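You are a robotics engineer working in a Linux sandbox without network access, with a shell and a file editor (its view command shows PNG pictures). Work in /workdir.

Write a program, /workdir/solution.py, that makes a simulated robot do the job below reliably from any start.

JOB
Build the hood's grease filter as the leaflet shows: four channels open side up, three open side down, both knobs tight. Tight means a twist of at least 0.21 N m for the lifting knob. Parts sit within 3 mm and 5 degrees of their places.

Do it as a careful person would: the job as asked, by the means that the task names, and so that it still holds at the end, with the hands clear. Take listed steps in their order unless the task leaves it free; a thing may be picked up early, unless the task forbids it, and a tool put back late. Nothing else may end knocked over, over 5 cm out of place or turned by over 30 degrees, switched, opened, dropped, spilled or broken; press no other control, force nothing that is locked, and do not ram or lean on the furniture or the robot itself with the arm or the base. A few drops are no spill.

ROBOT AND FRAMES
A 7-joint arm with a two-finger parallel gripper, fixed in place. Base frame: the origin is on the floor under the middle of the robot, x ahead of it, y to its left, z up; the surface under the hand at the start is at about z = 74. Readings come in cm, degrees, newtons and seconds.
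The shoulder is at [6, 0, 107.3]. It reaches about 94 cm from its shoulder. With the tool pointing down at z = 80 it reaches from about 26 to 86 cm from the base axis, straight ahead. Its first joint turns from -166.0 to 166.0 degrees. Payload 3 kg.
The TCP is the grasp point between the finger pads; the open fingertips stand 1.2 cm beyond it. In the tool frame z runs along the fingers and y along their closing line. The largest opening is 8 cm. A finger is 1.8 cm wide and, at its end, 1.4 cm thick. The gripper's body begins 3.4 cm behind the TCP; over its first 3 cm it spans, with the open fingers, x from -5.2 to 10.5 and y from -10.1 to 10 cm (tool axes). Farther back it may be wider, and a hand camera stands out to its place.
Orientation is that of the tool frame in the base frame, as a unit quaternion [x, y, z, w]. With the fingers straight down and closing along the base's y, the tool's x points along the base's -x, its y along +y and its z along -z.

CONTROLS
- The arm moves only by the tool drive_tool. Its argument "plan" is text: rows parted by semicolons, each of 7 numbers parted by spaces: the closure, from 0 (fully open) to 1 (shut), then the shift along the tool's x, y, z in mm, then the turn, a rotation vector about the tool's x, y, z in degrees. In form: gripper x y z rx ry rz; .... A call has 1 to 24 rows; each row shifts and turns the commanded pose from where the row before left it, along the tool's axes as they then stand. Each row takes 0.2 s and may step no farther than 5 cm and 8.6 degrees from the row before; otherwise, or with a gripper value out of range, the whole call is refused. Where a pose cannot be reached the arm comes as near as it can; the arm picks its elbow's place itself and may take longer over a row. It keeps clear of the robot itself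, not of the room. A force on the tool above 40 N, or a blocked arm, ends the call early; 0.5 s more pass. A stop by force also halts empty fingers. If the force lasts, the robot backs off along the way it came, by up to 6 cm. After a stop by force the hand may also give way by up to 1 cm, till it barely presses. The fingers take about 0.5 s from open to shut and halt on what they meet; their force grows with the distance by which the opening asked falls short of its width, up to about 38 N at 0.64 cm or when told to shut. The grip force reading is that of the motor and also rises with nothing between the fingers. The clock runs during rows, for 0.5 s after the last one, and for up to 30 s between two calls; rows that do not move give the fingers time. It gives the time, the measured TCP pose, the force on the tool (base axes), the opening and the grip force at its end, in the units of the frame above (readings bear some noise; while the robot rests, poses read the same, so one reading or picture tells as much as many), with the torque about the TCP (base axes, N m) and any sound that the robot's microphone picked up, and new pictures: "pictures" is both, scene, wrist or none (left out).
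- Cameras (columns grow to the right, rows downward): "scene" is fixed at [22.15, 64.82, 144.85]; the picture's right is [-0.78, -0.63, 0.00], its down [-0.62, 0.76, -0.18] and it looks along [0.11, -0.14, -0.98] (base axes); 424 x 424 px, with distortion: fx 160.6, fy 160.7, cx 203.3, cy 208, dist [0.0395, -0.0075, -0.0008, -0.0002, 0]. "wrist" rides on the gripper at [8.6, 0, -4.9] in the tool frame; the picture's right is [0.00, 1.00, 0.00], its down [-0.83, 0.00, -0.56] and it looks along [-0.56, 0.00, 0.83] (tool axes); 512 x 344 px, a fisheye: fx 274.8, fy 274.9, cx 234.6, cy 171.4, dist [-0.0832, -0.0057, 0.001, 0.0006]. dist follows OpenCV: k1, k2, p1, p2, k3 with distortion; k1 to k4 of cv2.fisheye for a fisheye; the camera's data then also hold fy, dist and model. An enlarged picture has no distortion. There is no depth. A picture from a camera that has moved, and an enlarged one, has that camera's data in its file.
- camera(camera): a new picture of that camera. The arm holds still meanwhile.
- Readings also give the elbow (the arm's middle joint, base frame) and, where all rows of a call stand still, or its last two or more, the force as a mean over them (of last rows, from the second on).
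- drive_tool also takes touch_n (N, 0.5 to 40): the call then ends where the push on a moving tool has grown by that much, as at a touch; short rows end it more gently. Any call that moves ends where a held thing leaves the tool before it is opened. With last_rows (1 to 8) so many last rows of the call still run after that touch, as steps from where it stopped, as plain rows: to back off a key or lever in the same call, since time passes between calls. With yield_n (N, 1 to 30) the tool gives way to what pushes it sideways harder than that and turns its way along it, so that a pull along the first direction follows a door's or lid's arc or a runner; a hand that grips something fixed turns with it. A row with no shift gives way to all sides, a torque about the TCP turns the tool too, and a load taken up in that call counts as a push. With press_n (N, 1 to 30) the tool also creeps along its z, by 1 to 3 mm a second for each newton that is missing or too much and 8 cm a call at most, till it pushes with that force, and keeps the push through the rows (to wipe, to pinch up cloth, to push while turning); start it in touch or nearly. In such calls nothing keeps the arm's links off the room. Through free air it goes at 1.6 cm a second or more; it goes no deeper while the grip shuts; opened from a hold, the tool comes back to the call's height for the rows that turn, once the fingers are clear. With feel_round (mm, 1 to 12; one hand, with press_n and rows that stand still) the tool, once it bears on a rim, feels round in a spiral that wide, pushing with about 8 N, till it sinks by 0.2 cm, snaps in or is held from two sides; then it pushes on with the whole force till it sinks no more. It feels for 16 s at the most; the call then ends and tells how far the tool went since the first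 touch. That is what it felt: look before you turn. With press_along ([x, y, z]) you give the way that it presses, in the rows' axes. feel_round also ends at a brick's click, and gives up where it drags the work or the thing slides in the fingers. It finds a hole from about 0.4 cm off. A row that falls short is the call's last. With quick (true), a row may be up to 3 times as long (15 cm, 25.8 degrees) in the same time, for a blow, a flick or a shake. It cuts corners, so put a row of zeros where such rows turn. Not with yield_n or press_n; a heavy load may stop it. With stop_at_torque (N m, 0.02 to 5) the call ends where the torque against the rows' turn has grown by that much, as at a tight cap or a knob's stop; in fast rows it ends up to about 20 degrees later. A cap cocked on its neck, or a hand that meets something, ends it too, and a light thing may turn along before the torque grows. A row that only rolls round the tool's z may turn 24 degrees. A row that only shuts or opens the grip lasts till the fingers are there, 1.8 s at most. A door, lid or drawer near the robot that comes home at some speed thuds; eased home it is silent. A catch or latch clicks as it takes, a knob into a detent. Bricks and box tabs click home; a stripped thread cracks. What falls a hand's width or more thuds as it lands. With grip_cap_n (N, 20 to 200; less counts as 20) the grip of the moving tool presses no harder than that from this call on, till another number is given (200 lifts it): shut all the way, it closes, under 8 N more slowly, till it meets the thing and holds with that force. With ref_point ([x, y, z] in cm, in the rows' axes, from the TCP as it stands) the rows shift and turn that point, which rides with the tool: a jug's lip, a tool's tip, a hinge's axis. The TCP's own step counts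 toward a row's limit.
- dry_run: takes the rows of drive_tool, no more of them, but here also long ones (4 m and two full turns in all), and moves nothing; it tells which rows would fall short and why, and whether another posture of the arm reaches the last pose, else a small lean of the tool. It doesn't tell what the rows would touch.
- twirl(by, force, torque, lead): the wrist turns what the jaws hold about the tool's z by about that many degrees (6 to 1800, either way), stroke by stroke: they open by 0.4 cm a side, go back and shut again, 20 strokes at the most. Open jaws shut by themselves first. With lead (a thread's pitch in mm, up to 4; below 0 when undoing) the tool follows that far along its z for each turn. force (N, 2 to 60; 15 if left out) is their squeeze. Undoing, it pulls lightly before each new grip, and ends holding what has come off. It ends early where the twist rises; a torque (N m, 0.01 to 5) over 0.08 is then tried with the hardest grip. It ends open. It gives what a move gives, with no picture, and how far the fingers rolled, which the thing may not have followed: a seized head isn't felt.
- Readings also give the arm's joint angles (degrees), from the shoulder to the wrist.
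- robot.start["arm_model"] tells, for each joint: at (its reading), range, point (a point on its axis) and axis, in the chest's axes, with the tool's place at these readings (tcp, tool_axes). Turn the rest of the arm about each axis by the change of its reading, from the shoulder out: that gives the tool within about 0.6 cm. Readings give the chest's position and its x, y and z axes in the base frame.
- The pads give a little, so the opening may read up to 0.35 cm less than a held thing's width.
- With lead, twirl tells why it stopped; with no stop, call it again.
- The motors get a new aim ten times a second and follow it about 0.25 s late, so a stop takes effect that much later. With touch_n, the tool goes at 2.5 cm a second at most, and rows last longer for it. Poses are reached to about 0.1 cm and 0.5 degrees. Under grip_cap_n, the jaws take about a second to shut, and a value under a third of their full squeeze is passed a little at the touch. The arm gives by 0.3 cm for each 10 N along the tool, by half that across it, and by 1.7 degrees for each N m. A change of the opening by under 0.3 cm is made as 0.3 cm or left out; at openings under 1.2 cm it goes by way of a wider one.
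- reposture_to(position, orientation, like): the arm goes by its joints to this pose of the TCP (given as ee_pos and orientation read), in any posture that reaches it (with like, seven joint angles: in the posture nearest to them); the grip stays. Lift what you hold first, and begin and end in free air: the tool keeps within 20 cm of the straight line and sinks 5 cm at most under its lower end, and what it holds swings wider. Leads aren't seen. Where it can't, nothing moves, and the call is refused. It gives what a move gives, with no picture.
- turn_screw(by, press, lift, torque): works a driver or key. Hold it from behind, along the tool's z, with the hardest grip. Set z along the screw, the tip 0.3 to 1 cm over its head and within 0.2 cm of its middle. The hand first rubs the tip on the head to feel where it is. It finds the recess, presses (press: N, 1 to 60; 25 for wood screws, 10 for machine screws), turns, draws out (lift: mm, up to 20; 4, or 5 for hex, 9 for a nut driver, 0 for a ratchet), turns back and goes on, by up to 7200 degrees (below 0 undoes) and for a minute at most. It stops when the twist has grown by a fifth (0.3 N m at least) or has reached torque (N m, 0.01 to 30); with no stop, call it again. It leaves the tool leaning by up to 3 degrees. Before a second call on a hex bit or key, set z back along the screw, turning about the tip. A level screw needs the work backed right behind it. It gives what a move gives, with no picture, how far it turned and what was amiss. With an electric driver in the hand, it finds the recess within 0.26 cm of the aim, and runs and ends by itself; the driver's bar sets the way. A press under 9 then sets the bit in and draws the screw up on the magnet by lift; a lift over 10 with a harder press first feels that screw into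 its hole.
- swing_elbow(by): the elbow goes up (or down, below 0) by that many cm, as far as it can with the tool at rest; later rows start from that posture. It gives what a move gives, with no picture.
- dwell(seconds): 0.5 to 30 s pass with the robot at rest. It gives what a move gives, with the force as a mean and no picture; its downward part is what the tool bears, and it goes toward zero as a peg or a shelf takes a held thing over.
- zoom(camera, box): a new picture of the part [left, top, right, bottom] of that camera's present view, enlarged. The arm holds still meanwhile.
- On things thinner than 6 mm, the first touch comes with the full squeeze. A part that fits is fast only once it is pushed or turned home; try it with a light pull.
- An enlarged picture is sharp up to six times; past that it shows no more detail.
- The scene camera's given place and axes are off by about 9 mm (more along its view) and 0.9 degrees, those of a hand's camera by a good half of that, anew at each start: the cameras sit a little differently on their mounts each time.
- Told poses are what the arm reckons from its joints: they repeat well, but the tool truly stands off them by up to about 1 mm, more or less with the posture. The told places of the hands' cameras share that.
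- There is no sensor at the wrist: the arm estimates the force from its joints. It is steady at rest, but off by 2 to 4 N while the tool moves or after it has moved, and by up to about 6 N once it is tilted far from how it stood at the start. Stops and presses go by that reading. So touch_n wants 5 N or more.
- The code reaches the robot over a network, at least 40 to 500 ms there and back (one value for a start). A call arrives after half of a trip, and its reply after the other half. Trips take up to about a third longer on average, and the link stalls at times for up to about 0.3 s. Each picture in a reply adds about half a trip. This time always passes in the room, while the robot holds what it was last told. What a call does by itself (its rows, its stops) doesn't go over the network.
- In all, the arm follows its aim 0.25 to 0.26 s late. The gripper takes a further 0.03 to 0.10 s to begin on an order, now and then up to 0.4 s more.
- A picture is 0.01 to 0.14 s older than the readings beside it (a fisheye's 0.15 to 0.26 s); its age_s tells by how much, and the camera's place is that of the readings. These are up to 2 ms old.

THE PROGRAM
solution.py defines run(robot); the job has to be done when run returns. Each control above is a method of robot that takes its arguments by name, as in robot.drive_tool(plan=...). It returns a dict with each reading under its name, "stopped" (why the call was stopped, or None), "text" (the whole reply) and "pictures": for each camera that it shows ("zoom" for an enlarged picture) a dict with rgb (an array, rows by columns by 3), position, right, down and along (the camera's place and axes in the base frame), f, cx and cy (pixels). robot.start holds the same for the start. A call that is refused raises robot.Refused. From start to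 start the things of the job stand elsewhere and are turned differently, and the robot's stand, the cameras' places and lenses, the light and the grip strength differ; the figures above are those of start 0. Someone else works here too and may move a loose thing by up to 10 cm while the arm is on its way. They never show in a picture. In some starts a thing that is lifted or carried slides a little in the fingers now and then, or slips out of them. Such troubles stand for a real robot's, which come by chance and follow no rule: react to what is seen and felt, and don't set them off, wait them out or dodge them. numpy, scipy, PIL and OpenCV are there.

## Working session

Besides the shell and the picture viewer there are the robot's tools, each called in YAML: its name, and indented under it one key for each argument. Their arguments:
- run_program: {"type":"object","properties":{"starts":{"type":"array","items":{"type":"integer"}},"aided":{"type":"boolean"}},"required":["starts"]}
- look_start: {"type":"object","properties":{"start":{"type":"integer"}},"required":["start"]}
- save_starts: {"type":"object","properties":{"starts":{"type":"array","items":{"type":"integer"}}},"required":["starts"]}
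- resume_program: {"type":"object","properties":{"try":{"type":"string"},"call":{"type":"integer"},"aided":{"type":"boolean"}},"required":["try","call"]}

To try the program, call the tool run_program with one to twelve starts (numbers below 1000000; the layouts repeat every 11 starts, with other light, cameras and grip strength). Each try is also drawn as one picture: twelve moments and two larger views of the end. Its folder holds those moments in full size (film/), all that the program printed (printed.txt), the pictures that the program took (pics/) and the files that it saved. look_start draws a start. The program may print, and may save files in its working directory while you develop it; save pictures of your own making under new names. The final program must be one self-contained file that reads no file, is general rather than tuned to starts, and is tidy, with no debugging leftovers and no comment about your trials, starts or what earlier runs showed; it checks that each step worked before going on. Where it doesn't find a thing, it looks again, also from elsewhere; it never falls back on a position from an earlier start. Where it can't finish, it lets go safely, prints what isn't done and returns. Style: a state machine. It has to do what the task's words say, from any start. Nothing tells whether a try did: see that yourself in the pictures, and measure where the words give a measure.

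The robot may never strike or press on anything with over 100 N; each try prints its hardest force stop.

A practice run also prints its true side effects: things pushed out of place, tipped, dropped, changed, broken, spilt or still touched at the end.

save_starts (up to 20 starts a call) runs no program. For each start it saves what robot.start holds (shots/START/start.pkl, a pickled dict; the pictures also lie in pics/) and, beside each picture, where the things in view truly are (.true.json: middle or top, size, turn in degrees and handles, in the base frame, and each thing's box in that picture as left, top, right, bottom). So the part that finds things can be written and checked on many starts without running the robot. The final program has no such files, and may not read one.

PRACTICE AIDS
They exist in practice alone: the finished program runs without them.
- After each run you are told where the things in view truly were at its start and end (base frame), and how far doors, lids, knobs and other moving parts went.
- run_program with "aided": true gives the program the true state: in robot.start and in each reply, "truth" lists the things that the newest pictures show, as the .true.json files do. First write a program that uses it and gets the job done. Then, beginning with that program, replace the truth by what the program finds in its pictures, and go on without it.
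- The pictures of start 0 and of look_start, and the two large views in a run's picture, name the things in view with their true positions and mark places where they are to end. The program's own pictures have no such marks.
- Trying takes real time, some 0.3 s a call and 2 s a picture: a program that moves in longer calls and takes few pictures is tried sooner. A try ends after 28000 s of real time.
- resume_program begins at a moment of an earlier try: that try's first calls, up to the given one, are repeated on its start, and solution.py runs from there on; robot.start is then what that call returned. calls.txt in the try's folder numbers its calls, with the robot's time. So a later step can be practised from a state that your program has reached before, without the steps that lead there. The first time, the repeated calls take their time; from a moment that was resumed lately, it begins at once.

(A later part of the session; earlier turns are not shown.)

```bash
cd /workdir; cat src/a_geometry.py src/b_shapes.py src/c_vision.py
```

```text
"""Builds the hood's grease filter in the leaflet's order.

Four channels open side up, two spacer combs, three channels open side down, two end rails, two knobs.
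Everything is found with the hand camera, by fitting edge models of the parts to its pictures.
Lengths are in cm; a pose is a 4 x 4 matrix in the base frame.
"""
import enum
import itertools
from dataclasses import dataclass

import cv2
import numpy as np
from scipy.ndimage import maximum_filter
from scipy.spatial.transform import Rotation

TABLE = 74.0
UP = np.array([0.0, 0.0, 1.0])


# ---------------------------------------------------------------- poses

def pose_of(position=(0, 0, 0), rotation=np.eye(3)):
    pose = np.eye(4)
    pose[:3, :3], pose[:3, 3] = rotation, position
    return pose


def turned(degrees):
    """Rotation matrix of a rotation vector given in degrees."""
    return cv2.Rodrigues(np.radians(np.asarray(degrees, float)))[0]


def turn_of(rotation):
    return Rotation.from_matrix(rotation[:3, :3]).as_rotvec(degrees=True)


def nudge(step):
    """Pose of a shift (first three numbers) and a turn (last three)."""
    return pose_of(step[:3], turned(step[3:]))


def level(x, y, z, yaw):
    return nudge([x, y, z, 0, 0, yaw])


def raised(pose, by):
    return level(0, 0, by, 0) @ pose


def inverse(pose):
    return pose_of(-pose[:3, 3] @ pose[:3, :3], pose[:3, :3].T)


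def moved(pose, points):
    return np.asarray(points, float) @ pose[:3, :3].T + pose[:3, 3]


def heading(vector):
    return np.degrees(np.arctan2(vector[1], vector[0]))


def pointing(position, way, roll):
    """The pose whose x runs that way and which is rolled about it."""
    rise = heading([np.hypot(way[0], way[1]), way[2]])
    return level(*position, heading(way)) @ nudge([0, 0, 0, 0, -rise, 0]) @ nudge([0, 0, 0, roll, 0, 0])


def direction(degrees):
    return np.array([np.cos(np.radians(degrees)), np.sin(np.radians(degrees)), 0.0])


def span(low, high, step):
    return np.linspace(low, high, int(np.ceil((high - low) / step - 1e-9)) + 1)


def box_distance(points, boxes):
    """Distance of each point from the nearest of the boxes; negative inside one."""
    beyond = np.maximum(boxes[None, :, 0] - points[:, None], points[:, None] - boxes[None, :, 1])
    return (np.linalg.norm(np.maximum(beyond, 0), axis=2) + np.minimum(beyond.max(axis=2), 0)).min(axis=1)


def blocked(eye, points, boxes, beyond=False):
    """Whether the sight line to each point (or on through it) passes through one of the boxes."""
    rays = points - eye
    rays[np.abs(rays) < 1e-9] = 1e-9
    first = (boxes[:, 0, None] + 0.01 - eye) / rays
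    second = (boxes[:, 1, None] - 0.01 - eye) / rays
    enter, leave = np.minimum(first, second).max(axis=2), np.maximum(first, second).min(axis=2)
    return ((leave > np.maximum(enter, 0)) & (beyond | (enter < 0.998))).any(axis=0)


# ---------------------------------------------------------------- what the things look like

def box(x0, x1, y0, y1, z0, z1):
    return np.sort([[x0, y0, z0], [x1, y1, z1]], axis=0)


def disc(size, z0, z1):
    """Boxes that fill a disc of that radius."""
    return [box(-x, x, -y, y, z0, z1) for x, y, _ in (size * direction(a) for a in range(10, 90, 10))]


def line(start, end, outward, spacing=0.4):
    """Samples along an edge: rows of point, tangent and the direction away from the face that it bounds."""
    start, end = np.array(start, float), np.array(end, float)
    length = np.linalg.norm(end - start)
    count = max(1, round(length / spacing))
    return [[*(start + (end - start) * (i + 0.5) / count), *((end - start) / length), *outward] for i in range(count)]


def sides(x, y, z, spacing=0.4):
    return [row for s in (-1, 1) for row in line((-x, s * y, z), (x, s * y, z), (0, s, 0), spacing)]


def ends(x, y, z, spacing=0.15):
    return [row for s in (-1, 1) for row in line((s * x, -y, z), (s * x, y, z), (s, 0, 0), spacing)]


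def ring(x, y, z, radius, count, facing=1, rise=0):
    return [[*([x, y, z] + radius * direction(a)), *direction(a + 90), *(facing * direction(a) + rise * UP)]
            for a in np.arange(count) * 360 / count]


def shifted(rows, x, y):
    return list(np.array(rows) + [x, y, 0, 0, 0, 0, 0, 0, 0])


def box_edges(boxes):
    rows = []
    for (low, high), axis, first, second in itertools.product(boxes, range(3), (0, 1), (0, 1)):
        start, outward = low.copy(), np.zeros(3)
        for other, far in (((axis + 1) % 3, first), ((axis + 2) % 3, second)):
            start[other], outward[other] = (high if far else low)[other], 0.7 if far else -0.7
        end = start.copy()
        end[axis] = high[axis]
        rows += line(start, end, outward, 0.1 if axis else 0.3)
    return rows


class Shape:
    """A thing as boxes (they hide and obstruct) and edges (they are fitted), standing on its origin.

    least is the support in the pictures from which it counts as seen. With outline, only the edges of its
    silhouette show. berth is the room that the arm leaves it.
    """

    def __init__(self, name, colour, least, boxes, edges, outline=False, berth=0.1, grain=0.7):
        self.name, self.colour, self.least, self.outline, self.berth = name, colour, least, outline, berth
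        self.boxes, self.edges = np.array(boxes, float), np.array(edges, float)
        self.size = self.boxes[:, 1].max(axis=0) - self.boxes[:, 0].min(axis=0)
        self.tops = np.array([(x, y, high[2]) for low, high in self.boxes
                              for x in span(low[0], high[0], grain) for y in span(low[1], high[1], grain)])
        self.crest = self.tops[self.tops[:, 2] > self.size[2] - 0.01]
        lengthwise = self.edges[np.abs(self.edges[:, 3]) > 0.999]
        places, counts = np.unique(lengthwise[:, 1:3], axis=0, return_counts=True)
        self.lines = places[counts > 40]  # y and z of the long edges
        self.cloud = np.vstack([self.tops, self.tops[::3] * [1, 1, 0]])
        self.bulk = np.array([corner for low, high in self.boxes if (high - low).max() > 2.5
                              for corner in itertools.product(*zip(low, high))])


def frame_shape():
    boxes, edges = [], sides(12.7, 11.87, 4.1) + ends(13.1, 8.2, 4.1, 0.4)
    for s in (-1, 1):
        boxes += [box(-13.1, 13.1, s * 9.75, s * 11.87, 0, 4.1), box(-12.8, 12.8, s * 7.2, s * 9.7, 0, 0.3),
                  box(s * 12.8, s * 13.1, -11.9, 11.9, 0, 4.1), box(-0.3, 0.3, s * 10.5, s * 11.1, 4.1, 6.5)]
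        edges += line((-12.6, s * 9.83, 4.1), (12.6, s * 9.83, 4.1), (0, -s, 0))
        edges += line((-12.6, s * 7.2, 0.3), (12.6, s * 7.2, 0.3), (0, -s, 0))
        edges += line((s * 12.84, -8.2, 4.1), (s * 12.84, 8.2, 4.1), (-s, 0, 0))
        for t in (-1, 1):
            boxes += [box(t * 12.8, t * 13.1, s * 8.3, s * 11.9, 4.1, 4.7),
                      box(t * 9.7, t * 10.3, s * 10.5, s * 11.1, 4.1, 4.8)]
            edges += line((t * 13.1, s * 8.4, 4.7), (t * 13.1, s * 11.8, 4.7), (t, 0, 0))
        for x in (-6, 0, 6):
            boxes.append(box(x - 0.7, x + 0.7, s * 7.8, s * 9.55, 0.3, 1.12))
            edges += shifted(ends(0.705, 0.8, 1.12, 0.25) + sides(0.65, 0.865, 1.12, 0.25), x, s * 8.665)
    return Shape('frame', 'metal', 0.6, boxes, edges, berth=0.25)


def leaflet_shape():
    boxes = [box(-21, 21, 13.4 * k / 14, 20.5 - 7 * k / 14, 0, 26.5 * k / 14) for k in range(1, 15)]
    edges = line((-21, 0, 0.1), (21, 0, 0.1), (0, -1, 0), 0.8)
    for s in (-1, 1):
        edges += line((s * 21, 0, 0.1), (s * 21, 13.4, 26.5), (s, 0, 0), 0.8)
    return Shape('leaflet', 'paper', 0.4, boxes, edges, berth=2.0, grain=3.0)


CHANNEL_WALLS = [box(-9.55, 9.55, s * 1.88, s * 2.0, 0, 1.6) for s in (-1, 1)]
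COMB_BOXES = [box(-12.7, 12.7, -0.7, 0.7, 0, 0.5)] + [box(s * a, s * b, -0.7, 0.7, 0.5, 1.62)
                                                       for s in (-1, 1) for a, b in ((2.1, 3.9), (8.1, 12.7))]
FRAME = frame_shape()
LEAFLET = leaflet_shape()
TROUGH = Shape('channel (open side up)', 'metal', 0.48, CHANNEL_WALLS + [box(-9.55, 9.55, -2, 2, 0, 0.12)],
               sides(9.4, 2.0, 1.6) + sides(9.4, 1.88, 0.12) + ends(9.55, 1.8, 0.12))
CAP = Shape('channel (open side down)', 'metal', 0.58, CHANNEL_WALLS + [box(-9.55, 9.55, -2, 2, 1.48, 1.6)],
            sides(9.4, 1.93, 1.6) + ends(9.53, 1.8, 1.6))
COMB = Shape('spacer comb', 'red', 0.5, COMB_BOXES, box_edges(COMB_BOXES), outline=True)
TOPPLED_BOXES = [np.sort(corners[:, [0, 2, 1]] + [0, -0.25, 0.7], axis=0) for corners in COMB_BOXES]
TOPPLED = Shape('spacer comb (on its side)', 'red', 0.52, TOPPLED_BOXES, box_edges(TOPPLED_BOXES), outline=True)
RAIL = Shape('end rail', 'metal', 0.55, [box(-12.7, 12.7, -1.8, 1.8, 0, 0.9)],
             sides(12.5, 1.8, 0.9) + ends(12.7, 1.6, 0.9)
             + [row for x in (-10, 0, 10) for row in ring(x, 0.7, 0.9, 0.37, 12, -1)])
KNOB = Shape('lifting knob', 'black', 0.72, disc(1.44, 0.5, 1.8) + disc(0.88, 0, 0.5),
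             ring(0, 0, 1.8, 1.44, 42, rise=1) + ring(0, 0, 0.5, 1.44, 42, rise=-1) + ring(0, 0, 0, 0.88, 26, rise=-1),
             outline=True)


def assembled(seats):
    """The frame with the parts in those seats, as one shape. Of their edges only the rails' are fixed enough to fit."""
    boxes = [np.sort(moved(seat.pose, corners), axis=0) for seat in seats for corners in seat.shape.boxes]
    edges = [np.r_[moved(seat.pose, row[:3]), (row[3:].reshape(2, 3) @ seat.pose[:3, :3].T).ravel()]
             for seat in seats if seat.shape is RAIL for row in RAIL.edges]
    return Shape('frame', 'metal', 0.5, [*FRAME.boxes, *boxes], [*FRAME.edges, *edges], berth=FRAME.berth)


@dataclass(eq=False)
class Thing:
    """A shape at a pose. margin is by how much its support in the pictures exceeded what the shape needs."""
    shape: Shape
    pose: np.ndarray
    margin: float = 0.0

    @property
    def place(self):
        return self.pose[:3, 3]


# ---------------------------------------------------------------- seeing

def finger_boxes(gap):
    return [box(-x, x, s * (gap / 2 + inner), s * (gap / 2 + outer), top, bottom) for s in (-1, 1)
            for x, inner, outer, top, bottom in ((0.9, 0, 1.45, -0.4, 1.2), (1.1, 0, 2.1, -1.3, -0.4),
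                                                 (1.3, 0, 2.7, -2.1, -1.3), (1.5, 0, 2.8, -3.4, -2.1))]


def sampled(image, pixels):
    """Values of an image at pixel positions held in an array of any shape."""
    flat = pixels.reshape(-1, 2).astype(np.float32)
    padded = np.resize(flat, (-(-max(len(flat), 1) // 1024), 1024, 2))
    values = cv2.remap(image, padded, None, cv2.INTER_LINEAR)
    return values.reshape(-1, *image.shape[2:])[:len(flat)].reshape(*pixels.shape[:-1], *image.shape[2:])


def tool_pose(reply):
    return pose_of(reply['ee_pos'], Rotation.from_quat(reply['orientation']).as_matrix())


class Eye:
    """The hand camera's pose on the tool: as told at first, then as calibrated."""

    def __init__(self, reply):
        picture = reply['pictures']['wrist']
        axes = np.c_[picture['right'], picture['down'], picture['along']]
        self.told = inverse(tool_pose(reply)) @ pose_of(picture['position'], Rotation.from_matrix(axes).as_matrix())
        self.mount = self.told


class View:
    """One picture of the hand camera."""

    def __init__(self, eye, reply):
        picture = reply['pictures']['wrist']
        self.eye, self.gap, self.tool = eye, reply['finger_gap'], tool_pose(reply)
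        self.focal, self.centre = np.array([picture['f'], picture['fy']]), np.array([picture['cx'], picture['cy']])
        self.bend = picture['dist']
        self.rgb = cv2.GaussianBlur(picture['rgb'].astype(np.float32), None, 0.7)
        self.slopes = {}
        self.clear = self.clear_pixels()

    @property
    def camera(self):
        return self.tool @ self.eye.mount

    def pixels(self, points, camera=None):
        camera = self.camera if camera is None else camera
        local = (points - camera[:3, 3]) @ camera[:3, :3]
        radius = np.hypot(local[..., 0], local[..., 1]) + 1e-9
        angle = np.minimum(np.arctan2(radius, local[..., 2]), 1.5)
        bent = angle * np.polyval([*self.bend[::-1], 1], angle * angle)
        return local[..., :2] * (bent / radius)[..., None] * self.focal + self.centre

    def cover(self, mask, points):
        """Blanks what a convex body with these points hides."""
        cv2.fillConvexPoly(mask, cv2.convexHull(self.pixels(points).astype(np.int32)), 0)

    def hide(self, thing):
        """Leaves out of account what the thing covers."""
        mask = np.ones_like(self.clear)
        self.cover(mask, moved(thing.pose, thing.shape.cloud))
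        self.clear = self.clear * cv2.erode(mask, np.ones((11, 11)))

    def clear_pixels(self):
        """1 where the picture shows the room, 0 on the hand and outside the lens's circle."""
        mask = np.zeros(self.rgb.shape[:2], np.uint8)
        cv2.circle(mask, self.centre.astype(int), int(0.97 * self.focal[0]), 1, -1)
        palm = [box(-3, 2.2, y, y + 2, -4.4, -3.4) for y in range(-10, 10, 2)]
        for low, high in finger_boxes(self.gap) + palm:
            self.cover(mask, moved(self.tool, list(itertools.product(*zip(low, high)))))
        mask[[0, -1]] = mask[:, [0, -1]] = 0
        return cv2.erode(mask, np.ones((7, 7))).astype(np.float32)

    def slope(self, colour):
        """Gradient of an image in which things of that colour are bright."""
        if colour not in self.slopes:
            red, green, blue = cv2.split(self.rgb)
            image = {'metal': blue - 0.44 * red, 'paper': blue,
                     'red': 0.6 * (red - 1.25 * green), 'black': -60 * np.log(red + 20)}[colour]
            self.slopes[colour] = cv2.merge([cv2.Sobel(image, -1, 1, 0, scale=1 / 8),
                                             cv2.Sobel(image, -1, 0, 1, scale=1 / 8)])
            if colour == 'red':
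                reds = ((red - green) / (red + green + 20) > 0.28).astype(np.float32)
                self.slopes[colour] *= cv2.morphologyEx(reds, cv2.MORPH_GRADIENT, np.ones((7, 7)))[..., None]
        return self.slopes[colour]

    def edges(self, thing, others=()):
        """The thing's edge samples that this view can show, with their pixels, outward normals and pixels per cm."""
        shape, eye = thing.shape, self.camera[:3, 3]
        points, tangents, outward = np.split(shape.edges, 3, axis=1)
        world = moved(thing.pose, points)
        pixels = self.pixels(world)
        keep = sampled(self.clear, pixels) > 0.99
        own_eye = moved(inverse(thing.pose), eye)
        keep[keep] = ~blocked(own_eye, (points + 0.03 * outward * shape.outline)[keep], shape.boxes, shape.outline)
        for other in others:
            back = inverse(other.pose)
            keep[keep] = ~blocked(moved(back, eye), moved(back, world[keep]), other.shape.boxes)
        points, pixels = points[keep], pixels[keep]
        along = self.pixels(moved(thing.pose, points + 0.01 * tangents[keep])) - pixels
        normals = along[:, ::-1] * [1, -1] / (np.linalg.norm(along, axis=1, keepdims=True) + 1e-12)
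        scale = 100 * ((self.pixels(moved(thing.pose, points + 0.01 * outward[keep])) - pixels) * normals).sum(axis=1)
        return shape.edges[keep], pixels, normals * np.sign(scale)[:, None], np.abs(scale)

    def agreement(self, colour, pixels, normals):
        """From -1 to 1: how well the picture shows an edge with these normals at these pixels."""
        slope = sampled(self.slope(colour), pixels)
        size = np.linalg.norm(slope, axis=-1)
        cosine = -(slope * normals).sum(axis=-1) / (size + 1e-6)
        return cosine ** 3 * size / (size + 1.5) * sampled(self.clear, pixels)

    def matches(self, thing, others, reach):
        """Edge samples with the pixels, within reach (cm) across the edge, at which the picture shows them."""
        samples, pixels, normals, scale = self.edges(thing, others)
        steps = np.linspace(-1, 1, 25)
        offsets = np.clip(reach * scale, 2.5, 20)[:, None] * steps
        tries = pixels[:, None] + normals[:, None] * offsets[..., None]
        slope = sampled(self.slope(thing.shape.colour), tries)
        rise = -(slope * normals[:, None]).sum(axis=2)
        peak = (rise >= np.roll(rise, 1, 1)) & (rise > np.roll(rise, -1, 1)) & (np.abs(steps) < 1)
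        peak &= (rise > np.maximum(1.5, 0.8 * np.linalg.norm(slope, axis=2))) & (sampled(self.clear, tries) > 0.99)
        rows = np.flatnonzero(peak.any(axis=1))
        best = (peak * np.sqrt(np.abs(rise)) * np.exp(-steps ** 2)).argmax(axis=1)[rows]
        before, top, after = (rise[rows, best + k] for k in (-1, 0, 1))
        fraction = 0.5 * (before - after) / (before - 2 * top + after - 1e-9)
        found = tries[rows, best] + (tries[rows, best + 1] - tries[rows, best]) * fraction[:, None]
        return samples[rows, :3], found, normals[rows], top / (top + 3)


def evidence(thing, views, others=()):
    """The edge samples in sight, and how well (0 to 1) the pictures show each."""
    samples, values = [], []
    for view in views:
        rows, pixels, normals, scale = view.edges(thing, others)
        offsets = np.outer(np.maximum(1, 0.13 * scale), np.linspace(-1, 1, 5))
        tries = pixels[:, None] + normals[:, None] * offsets[..., None]
        samples.append(rows)
        values.append(np.maximum(view.agreement(thing.shape.colour, tries, normals[:, None]).max(axis=1), 0))
    return np.concatenate(samples), np.concatenate(values)


def support(thing, views, others=()):
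    """How well (0 to 1) the views show the thing where it is thought to be; a missing side counts much."""
    samples, values = evidence(thing, views, others)
    if len(values) < 15:
        return 0.0
    side = np.round(np.arctan2(samples[:, 7], samples[:, 6]) / (np.pi / 2)) % 4
    weakest = min((values[side == k].mean() for k in range(4) if (side == k).sum() > 5), default=0)
    return 0.7 * values.mean() + 0.3 * weakest


def slide(thing, views, others, along, across, twist, step):
    """The thing, put where on a grid of level shifts and turns its edges agree best with the views."""
    shifts = np.array(list(itertools.product(span(-along, along, step), span(-across, across, step), [0])))
    twists = span(-twist, twist, np.degrees(2.5 * step / thing.shape.size[0]))
    score = -1e-3 * np.linalg.norm(shifts, axis=1) - 1e-4 * np.abs(twists)[:, None]
    for view in views:
        samples, _, normals, _ = view.edges(thing, others)
        every = len(samples) // 160 + 1
        for row, degrees in zip(score, twists):
            world = moved(thing.pose, moved(level(0, 0, 0, degrees), samples[::every, :3]) + shifts[:, None])
            row += every * view.agreement(thing.shape.colour, view.pixels(world), normals[::every]).sum(axis=1)
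    i, j = np.unravel_index(score.argmax(), score.shape)
    return Thing(thing.shape, thing.pose @ level(*shifts[j], twists[i]))


LYING = (3, 3, 0, 0, 0, 10)


def refine(thing, views, others=(), loose=LYING, reaches=(0.6, 0.3, 0.15, 0.1), eye_loose=(0,) * 6, guides=None):
    """Fits the thing's pose, and with eye_loose also the camera's offset, to the edges in the views.

    loose holds the expected errors of the six numbers of a nudge. guides are the poses at which each view
    seems to show the thing at first.
    """
    eye, spread = views[0].eye, np.r_[loose, eye_loose].astype(float)
    free, state, first_mount = np.flatnonzero(spread), np.zeros(12), eye.mount

    def misses(x):
        pose, mount = thing.pose @ nudge(x[:6]), first_mount @ nudge(x[6:])
        return np.concatenate([((view.pixels(moved(pose, points), view.tool @ mount) - pixels) * normals).sum(axis=1)
                               for view, (points, pixels, normals, _) in zip(views, pairs)])

    for reach in reaches:
        poses, guides = guides or [thing.pose @ nudge(state[:6])] * len(views), None
        pairs = [view.matches(Thing(thing.shape, pose), others, reach) for view, pose in zip(views, poses)]
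        trust = np.concatenate([pair[3] for pair in pairs])
        for leniency in (60, 20, 6, 4):
            miss = misses(state)
            jacobian = np.array([(misses(state + 1e-3 * np.eye(12)[k]) - miss) / 1e-3 for k in free]).T
            weight = 0.3 * trust / (1 + (miss / max(0.6, leniency * reach)) ** 2)
            normal = jacobian.T @ (jacobian * weight[:, None]) + np.diag(spread[free] ** -2)
            state[free] -= np.linalg.solve(normal, jacobian.T @ (weight * miss) + state[free] / spread[free] ** 2)
        eye.mount = first_mount @ nudge(state[6:])
    return Thing(thing.shape, thing.pose @ nudge(state[:6]))
```

```bash
cd /workdir; cat src/d_finding.py src/f_arm.py
```

```text
# ---------------------------------------------------------------- finding things on the table

def bar_contrasts(length, width, y=0.0):
    """Pairs of patches (x, y, length, width), the first on a bar and the second beside it."""
    pairs = [((x, y, length / 3, 0.7 * width), (x, y + s * (width / 2 + 0.75), length / 3, 0.9))
             for x in (-length / 3, 0, length / 3) for s in (-1, 1)]
    return pairs + 2 * [((s * (length / 2 - 1.0), y, 1.5, 0.7 * width), (s * (length / 2 + 1.0), y, 1.5, 0.7 * width))
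                        for s in (-1, 1)]


FRAME_PATTERN = bar_contrasts(26.0, 5.4, 9.6) + bar_contrasts(26.0, 5.4, -9.6)
LEAFLET_PATTERN = ([((x, 1.5, 8, 2.4), (x, -1.2, 8, 1.5)) for x in (-16, -8, 0, 8, 16)]
                   + [((x, 12, 12, 12), (x, -1.2, 8, 1.5)) for x in (-12, 0, 12)]
                   + [((s * 19, 1.5, 3, 2.4), (s * 24.5, 0.9, 3, 1.5)) for s in (-1, 1)])
KNOB_PATTERN = [((0, 0, 2.1, 2.1), (*(3.0 * direction(a))[:2], 1.5, 1.5)) for a in range(0, 360, 45)]
# shape, pattern, number of candidates, and how far along itself a candidate may be off
PART_SEARCHES = ((CAP, bar_contrasts(19.1, 4.0), 16, 2.4), (RAIL, bar_contrasts(25.4, 3.6), 14, 1.2),
                 (COMB, bar_contrasts(25.4, 1.8), 4, 6.0), (KNOB, KNOB_PATTERN, 6, 1.2))


class Map:
    """The views put together as one picture from straight above."""
    CELL, SIZE, RANGE = 0.3, 500, 102

    def __init__(self, views, centre, height, hiding=()):
        self.centre = np.array([centre[0], centre[1], TABLE])
        steps = (np.arange(self.SIZE) - self.SIZE / 2) * self.CELL
        points = self.centre + np.dstack([*np.meshgrid(steps, steps), np.full((self.SIZE,) * 2, height)])
        total, weights = 1e-9 * np.array([160.0, 130.0, 92.0]), 1e-9
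        for view in views:
            mask, pixels = view.clear.copy(), view.pixels(points)
            for thing in hiding:
                view.cover(mask, moved(thing.pose, thing.shape.bulk))
            weight = sampled(mask, pixels) * (50 / np.linalg.norm(points - view.camera[:3, 3], axis=2)) ** 12
            total, weights = total + sampled(view.rgb, pixels) * weight[..., None], weights + weight[..., None]
        red, green, blue = cv2.split((total / weights).astype(np.float32))
        self.images = {'metal': blue / (red + 10), 'paper': np.maximum(blue - 0.6 * red, 0) / 200,
                       'red': 0.4 * (red - green) / (red + 20), 'black': -0.2 * np.log(red + 20)}

    def find(self, colour, pattern, angles, count):
        """The level poses at which the pattern of contrasts is met best."""
        middle, found = self.SIZE / 2, []
        for angle in angles:
            image = cv2.warpAffine(self.images[colour], cv2.getRotationMatrix2D((middle, middle), float(angle), 1),
                                   (self.SIZE,) * 2, borderMode=cv2.BORDER_REPLICATE)
            means = {size: cv2.blur(image, tuple(2 * int(s / self.CELL / 2) + 1 for s in size))
                     for size in {patch[2:] for pair in pattern for patch in pair}}
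            score = 0
            for pair in pattern:
                on, off = (np.roll(means[p[2:]], (-round(p[1] / self.CELL), -round(p[0] / self.CELL)), (0, 1))
                           for p in pair)
                score = score + (on - off) / (np.abs(on - off) + 0.08) / len(pattern)
            for row, column in np.argwhere((score == cv2.dilate(score, np.ones((9, 9)))) & (score > 0.15)):
                offset = moved(level(0, 0, 0, angle), self.CELL * np.array([column - middle, row - middle, 0]))
                if np.linalg.norm((self.centre + offset)[:2]) < self.RANGE:
                    found.append((score[row, column], level(*(self.centre + offset), angle)))
        poses = []
        for _, pose in sorted(found, key=lambda entry: -entry[0]):
            if all(np.linalg.norm((pose - other)[:3, 3]) > 3.5 for other in poses):
                poses.append(pose)
            if len(poses) == count:
                break
        return poses


def nearest(views, place, count):
    """The views that show that place from nearest by."""
    points = place + np.outer([-6, 0, 6], [1, 1, 0])
    showing = [view for view in views if sampled(view.clear, view.pixels(points)).any()]
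    return sorted(showing, key=lambda view: np.linalg.norm(view.camera[:3, 3] - place))[:count]


def judged(thing, views, others=()):
    return Thing(thing.shape, thing.pose, support(thing, views, others) - thing.shape.least)


def surest(things):
    return max(things, key=lambda thing: thing.margin)


def best_fit(guess, views, others, along, across, twist):
    """The best fit of a thing that lies flat, within those distances and that turn from the guess."""
    step = max(0.06, 1.5 * np.linalg.norm(views[0].camera[:3, 3] - guess.place) / views[0].focal[0])
    band, guesses = np.clip(2 * step, 0.3, across), [guess]
    if twist:
        guesses = [slide(Thing(guess.shape, guess.pose @ level(0, y, 0, 0)), views, others, 0, band, twist, step)
                   for y in span(band - across, across - band, 2 * band)]
    guesses = [slide(guess, views, others, along, step if twist else across, 0, step) for guess in guesses]
    fits = [refine(guess, views, others, (3, 3, 0, 0, 0, 3 * twist), (2 * step, step, 0.1)) for guess in guesses]
    return surest(judged(fit, views, others) for fit in fits)


def lookalikes(part):
    """The part, and what it is easily mistaken for."""
    others = {TROUGH: [(CAP, 0)], CAP: [(TROUGH, 0)], RAIL: [(RAIL, 180)],
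              COMB: [(TOPPLED, 0), (TOPPLED, 180)], TOPPLED: [(COMB, 0), (TOPPLED, 180)]}.get(part.shape, [])
    return [part] + [Thing(shape, part.pose @ level(0, 0, 0, turn)) for shape, turn in others]


def identify(part, views, others, along, across, twist, loyalty=0.0):
    """best_fit for the part, or for one of its lookalikes if that fits better by more than loyalty.

    From one side a comb has much the same outline upright as on its side; in doubt it counts as upright.
    """
    twist = 0 if part.shape is KNOB else twist
    fits = [best_fit(guess, views, others, along, across, twist) for guess in lookalikes(part)]
    return max(fits, key=lambda fit: fit.margin + loyalty * (fit.shape is part.shape) - 0.05 * (fit.shape is TOPPLED))


def shifted_along(part, view):
    """The held part, moved along itself if its end or its holes show clearly better there."""
    if part.shape is COMB:  # its teeth show in its long edges
        return slide(part, [view], (), 1.2, 0, 0, 0.1)

    def worth(shift):
        samples, values = evidence(Thing(part.shape, part.pose @ level(shift, 0, 0, 0)), [view])
        crosswise = samples[:, 6] ** 2
        return values @ crosswise / (crosswise.sum() + 2) - 0.05 * abs(shift) - 0.1 * (abs(shift) > 0.25)

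    return Thing(part.shape, part.pose @ level(max(span(-1.2, 1.2, 0.1), key=worth), 0, 0, 0))


def in_fingers(part, view):
    """The held part as the view shows it. That it has sunk or tipped in the fingers has to show clearly."""
    if part.shape is KNOB:
        return refine(part, [view], loose=(0, 0, 0.5, 0, 0, 0), reaches=(0.4, 0.2, 0.1))
    firm, sunk = (refine(shifted_along(Thing(part.shape, raised(part.pose, z)), view), [view],
                         loose=(0.5, 0.05, sink, 0.2, tip, 0.4), reaches=(0.4, 0.2, 0.1))
                  for z, sink, tip in ((0, 0.1, 0.05), (-0.2, 0.5, 4.0)))
    return max(firm, sunk, key=lambda fit: support(fit, [view]) - 0.15 * (fit is sunk)
               - 0.4 * abs((fit.place - part.place) @ part.pose[:3, 0]))


def followed(frame, views, others=()):
    """The frame; in a new pose if close views show clearly that it has been pushed aside."""
    pushed = refine(slide(frame, views, others, 2.5, 2.5, 5, 0.2), views, others, (0.3, 0.3, 0, 0, 0, 1))
    return pushed if support(pushed, views, others) > support(frame, views, others) + 0.15 else frame


def seeming(frame, view):
    """The frame as one view of a badly known camera seems to show it."""
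    guesses = [slide(Thing(frame.shape, raised(frame.pose, z)), [view], (), 3, 3, 4, 0.25) for z in (-1.5, 0, 1.5)]
    return surest(judged(refine(guess, [view], loose=(1,) * 6, reaches=(0.5, 0.25)), [view]) for guess in guesses)


def find_frame(views, guess):
    """The frame, roughly, turned as nearly like the guess as it can be; None if the views don't show it."""
    yaw = heading(guess.pose[:, 0])
    for pose in Map(views, guess.place, 2.0).find('metal', FRAME_PATTERN, yaw + np.arange(-90, 90, 4), 20):
        for view in nearest(views, pose[:3, 3], 2):
            frame = seeming(Thing(guess.shape, pose), view)
            if frame.margin > 0:
                return Thing(frame.shape, level(*frame.place[:2], TABLE, heading(frame.pose[:, 0])))
    return None


def find_leaflet(views, frame):
    behind = heading(frame.place) - 90
    poses = Map(views, frame.place, 0.0).find('paper', LEAFLET_PATTERN, span(behind - 70, behind + 70, 3), 3)
    fits = [best_fit(Thing(LEAFLET, pose), views, [frame], 3, 1.5, 3) for pose in poses]
    return surest(fits) if any(fit.margin > 0 for fit in fits) else None


def overlap(first, second):
    """Share of the first thing's footprint that lies in the second's."""
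    local = moved(inverse(second.pose) @ first.pose, first.shape.cloud)
    low, high = second.shape.boxes[:, 0].min(axis=0), second.shape.boxes[:, 1].max(axis=0)
    return ((local > low - 0.2) & (local < high + 0.2))[:, :2].all(axis=1).mean()


def find_parts(views, fixed):
    """The parts that lie loose on the table beside the fixed things, best seen first."""
    overview, fits, parts = Map(views, fixed[0].place, 1.3, fixed), [], []
    for shape, pattern, count, along in PART_SEARCHES:
        for pose in overview.find(shape.colour, pattern, [0] if shape is KNOB else range(0, 180, 3), count):
            near = nearest(views, pose[:3, 3], 3)
            if near and all(overlap(Thing(shape, pose), other) < 0.5 for other in fixed):
                fits.append(identify(Thing(shape, pose), near, fixed, along, 0.9, 4))
    for part in sorted(fits, key=lambda fit: -fit.margin):
        if part.margin > 0 and all(overlap(part, other) < 0.3 for other in parts):
            parts.append(part)
    return parts


def calibrate(frame, views):
    """Fits the camera's mount and the frame together to those of the views that show it; None if they disagree."""
    seen = {view: seeming(frame, view) for view in views}
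    views = [view for view in views if seen[view].margin > 0]
    if len(views) < 6:
        return None
    guides = [seen[view].pose for view in views]
    frame = refine(frame, views, reaches=(0.3, 0.3, 0.15, 0.1), eye_loose=(1,) * 6, guides=guides)
    return frame if all(support(frame, [view]) > 0.55 for view in views) else None


# ---------------------------------------------------------------- finding a part that has fallen, however it lies

def distance_to(points, things):
    """Distance of each point from the nearest of the things, or from the table."""
    return np.min([points[:, 2] - TABLE] + [box_distance(moved(inverse(thing.pose), points), thing.shape.boxes)
                                            for thing in things], axis=0)


def bar_poses(guess, views, others, count):
    """The likeliest poses of a long part near a level guess, judged by its long edges alone."""
    stations, steps = span(-7, 7, 2), np.array([0.15, 0.3])
    cells = np.stack(np.meshgrid(np.arange(-120, 120), np.arange(-15, 45), indexing='ij'), axis=-1) * steps
    shown = []
    for x in stations:
        points = moved(guess.pose, np.c_[np.full(cells[..., 0].size, x), cells.reshape(-1, 2)])
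        agreements = []
        for view in views:
            pixels = view.pixels(points)
            along = view.pixels(points + 0.01 * guess.pose[:3, 0]) - pixels
            normals = along[:, ::-1] * [1, -1] / np.linalg.norm(along, axis=1, keepdims=True)
            agreements.append(view.agreement(guess.shape.colour, pixels, normals))
        free = distance_to(points, others) > 0.4
        shown.append({side: (free * np.maximum(side * np.array(agreements), 0).sum(axis=0))
                      .reshape(cells.shape[:2]).astype(np.float32) for side in (-1, 1)})
    found = []
    for roll in range(-60, 61, 12):
        edges = [(np.sign(y), np.round(moved(nudge([0, 0, 0, roll, 0, 0]), [0, y, z])[1:] / steps).astype(int))
                 for y, z in guess.shape.lines]
        planes = [cv2.dilate(sum(np.roll(plane[side], -shift, (0, 1)) for side, shift in edges), np.ones((2, 2)))
                  for plane in shown]
        for slopes in itertools.product(span(-0.7, 0.7, 0.025), span(-0.4, 0.4, 0.05)):
            starts = np.round(np.outer(stations, slopes) / steps).astype(int) + [60, 15]
            score = sum(plane[i:i + 120, j:j + 24] for plane, (i, j) in zip(planes, starts))
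            found.append((score.max(), *cells[60:, 15:][np.unravel_index(score.argmax(), score.shape)], *slopes, roll))
    poses = []
    for _, y, z, sideways, upward, roll in sorted(found, reverse=True):
        pose = guess.pose @ pointing([0, y, z], [1, sideways, upward], roll)
        corners = [(x, y, z) for x in (-7, 7) for y, z in guess.shape.lines]
        if all(np.abs(moved(pose, corners) - moved(other, corners)).max() > 0.9 for other in poses):
            poses.append(pose)
        if len(poses) == count:
            break
    return poses


def dark_spots(guess, views, size, count):
    """The points near a level guess at which the views agree best in showing a dark spot of that radius."""
    (x, y, _), step = guess.shape.size / 2 + 8, min(0.3, size / 2)
    cells = np.stack(np.meshgrid(span(-x, x, step), span(-y, y, step), span(0.8, 7.4, 1.5 * step)), axis=-1)
    points, score = moved(guess.pose, cells), 0
    for view in views:
        reach = size * view.focal[0] / np.linalg.norm(view.camera[:3, 3] - guess.place - 3 * UP)
        light = cv2.GaussianBlur(np.log(view.rgb[..., 0] + 20), None, reach / 3)
        around = np.sort([np.roll(light, np.round(1.8 * reach * direction(a)[:2]).astype(int), (0, 1))
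                          for a in range(0, 360, 30)], axis=0)[2]
        score = score + sampled(np.sqrt(np.maximum(around - light, 0)) * view.clear, view.pixels(points))
    peaks = (score == maximum_filter(score, 7)) & (score > 0.3 * score.max())
    return points[peaks][np.argsort(-score[peaks])[:count]]


def stray_guesses(last, views, others):
    """Lists of guesses for a part that has come down near its last known pose, the more telling list first."""
    guess = Thing(last.shape, level(*last.place[:2], TABLE, heading(last.pose[:, 0])))
    if last.shape is KNOB:
        yield [Thing(KNOB, level(*spot - z * UP, 0)) for spot in dark_spots(guess, views, 1.44, 10) for z in (0.3, 1.2)]
        return
    if last.shape is RAIL:
        holes = [spot for spot in dark_spots(guess, views, 0.37, 20) if distance_to(spot[None], others)[0] > 0.45]
        yield [Thing(RAIL, pointing((left + right) / 2, right - left, roll) @ level(0, -0.7, -0.9, 0))
               for left, middle, right in itertools.permutations(holes, 3) for roll in range(-30, 31, 10)
               if abs(np.linalg.norm(right - left) - 20) < 0.5 and np.linalg.norm(left + right - 2 * middle) < 1]
    yield [last] + [slide(bar, views, others, 8, 0, 0, 0.15) for pose in bar_poses(guess, views, others, 8)
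                    for bar in lookalikes(Thing(last.shape, pose))]


def lies_flat(part):
    x, y, _ = part.shape.size / 2
    return np.abs(moved(part.pose, list(itertools.product((-x, x), (-y, y), [0])))[:, 2] - TABLE).max() < 0.45


def find_stray(last, views, others):
    """A part that has come down somewhere near its last known pose, or None."""
    tilt, along = (3, 0) if last.shape is KNOB else (20, 1.5)
    for guesses in stray_guesses(last, views, others):
        fits = [refine(guess, views, others, (1, 1, 1, tilt, tilt, 5), (0.5, 0.3, 0.15)) for guess in guesses]
        fits = [judged(slide(fit, views, others, along, 0, 0, 0.05), views, others) for fit in fits
                if np.quantile(distance_to(moved(fit.pose, fit.shape.crest), others), 0.3) > 0.5]
        log('stray', *[f'{f.shape.name[-5:]}{f.margin:.2f}' for f in sorted(fits, key=lambda f: -f.margin)[:5]]) #D
        if any(fit.margin > -0.1 for fit in fits):
            return max(fits, key=lambda fit: fit.margin + 0.05 * (fit.shape is last.shape) + 0.12 * lies_flat(fit))
    return None


# ---------------------------------------------------------------- driving the arm

TORQUE = 0.3
LOOKOUT_JOINTS = (-31, 0, 155, 0, 55, 0)


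class Arm:
    """Moves the tool through poses given in the base frame, and keeps track of what the motors aim at."""

    def __init__(self, robot):
        self.robot, self.eye, self.opening = robot, Eye(robot.start), 8.0
        self.note(robot.start)
        self.aim = self.tool

    def note(self, reply):
        self.reply, self.tool, self.gap = reply, tool_pose(reply), reply['finger_gap']
        return reply

    def drive(self, rows, opening=None, look=False, **options):
        """Runs rows of shifts (mm) and turns along the tool's axes; returns False if they were stopped."""
        self.opening = self.opening if opening is None else opening
        for first in range(0, len(rows), 24):
            if look and first + 24 >= len(rows):
                options['pictures'] = 'wrist'
            plan = '; '.join(' '.join(f'{value:.3f}' for value in (1 - self.opening / 8, *row))
                             for row in rows[first:first + 24])
            if self.note(self.robot.drive_tool(plan=plan, **options))['stopped']:
                self.aim = self.tool
                return False
        return True

    def arrive(self, pose):
        """Takes the pose for the motors' aim, unless the tool has fallen short of it."""
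        shift, turn = self.miss(pose)
        self.aim = self.tool if np.linalg.norm(shift) > 0.3 or np.linalg.norm(turn) > 1.5 else pose

    def follow(self, poses, opening=None, step=4.5, rest=3, **options):
        """Drives through the poses; returns False if the move was stopped."""
        rows, last = [], self.aim
        for pose in poses:
            shift, turn = pose[:3, 3] - last[:3, 3], turn_of(inverse(last) @ pose)
            count = int(max(1, np.ceil(np.linalg.norm(shift) / step), np.ceil(np.linalg.norm(turn) / 8)))
            rows += [[*(10 * shift / count @ last[:3, :3] @ turned(turn * k / count)), *(turn / count)]
                     for k in range(count)]
            last = pose
        if done := self.drive(rows + [[0] * 6] * rest, opening, **options):
            self.arrive(last)
        return done

    def roll(self, by, step=23, **options):
        """Turns the tool about its own axis; returns False if the turn was stopped."""
        goal, count = self.aim @ level(0, 0, 0, by), int(abs(by) / step) + 1
        if done := self.drive([[0, 0, 0, 0, 0, by / count]] * count, **options):
            self.arrive(goal)
        return done

    def go(self, pose, **options):
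        """Drives straight to the pose, and corrects the reckoned aim a little by where the tool arrives."""
        arrived = self.follow([pose], **options)
        self.aim = self.beside(self.aim, 0.3, *self.miss(self.aim))
        return arrived

    def miss(self, pose):
        return self.tool[:3, 3] - pose[:3, 3], turn_of(self.tool @ inverse(pose))

    @staticmethod
    def beside(pose, share, shift, turn):
        return pose_of(pose[:3, 3] + share * shift, turned(share * turn) @ pose[:3, :3])

    def settle(self, pose, within, length=0):
        """Works the tool onto the pose, in small steps, until a part of that length would lie right at both ends."""
        self.go(pose)
        for _ in range(8):
            ends = [[-length / 2, 0, 0], [length / 2, 0, 0]]
            if np.linalg.norm((moved(self.tool, ends) - moved(pose, ends))[:, :2], axis=1).max() < within:
                break
            self.follow([self.beside(self.aim, -0.6, *self.miss(pose))], rest=2)
        self.aim = pose

    def lower(self, by, step=0.4, look=False):
        """Goes straight down until the tool touches something; returns whether it did."""
        start = self.aim
        step = max(step, by / 20)  # a single call, so that the touch can't fall between two
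        touched = not self.go(raised(start, -by), touch_n=7, step=step, look=look)
        if touched and np.linalg.norm(self.miss(start)[0][:2]) < 0.3:
            self.aim = raised(start, self.tool[2, 3] - start[2, 3])
        return touched

    def press(self, **options):
        """Bears lightly on what is in the way and eases off again; with feel_round it feels round meanwhile."""
        if self.follow([], rest=8, press_n=8, **options):
            self.drive([[0, 0, -2, 0, 0, 0], [0] * 6])
        self.aim = self.tool

    def grip(self, opening):
        self.follow([], opening=opening, rest=4)

    def twirl(self, by, squeeze):
        """Screws on what stands between the fingers; returns why that ended early, or an empty text."""
        reply = self.note(self.robot.twirl(by=by, lead=1, force=squeeze, torque=TORQUE))
        self.aim, self.opening = self.tool, self.gap
        log('twirl', reply['fingers rolled'], reply['strokes'], reply['stopped'], reply['moment'], self.tool[:3, 3], reply['time_s']) #D
        return reply['stopped'] or ''

    def look(self):
        if 'wrist' not in self.reply['pictures']:
            self.follow([], rest=1, look=True)
        return View(self.eye, self.reply)

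    def twisted(self):
        """Whether the elbow has drifted to one side, which takes the first joint towards its stop."""
        return abs(self.reply['joint angles'][2]) > 35

    def cramped(self, pose):
        """Whether the tool has fallen short of the pose, or the first joint is near its stop."""
        shift, turn = self.miss(pose)
        return np.linalg.norm(shift) > 1 or np.linalg.norm(turn) > 4 or abs(self.reply['joint angles'][0]) > 150

    def untwist(self, pose):
        """Goes to a lookout pose by the joints, with the elbow straight up; returns whether there was such a way."""
        try:
            self.note(self.robot.reposture_to(position=list(pose[:3, 3]), like=[azimuth(pose[:3, 3]), *LOOKOUT_JOINTS],
                                              orientation=list(Rotation.from_matrix(pose[:3, :3]).as_quat())))
        except self.robot.Refused:
            return False
        self.arrive(pose)
        return True
```

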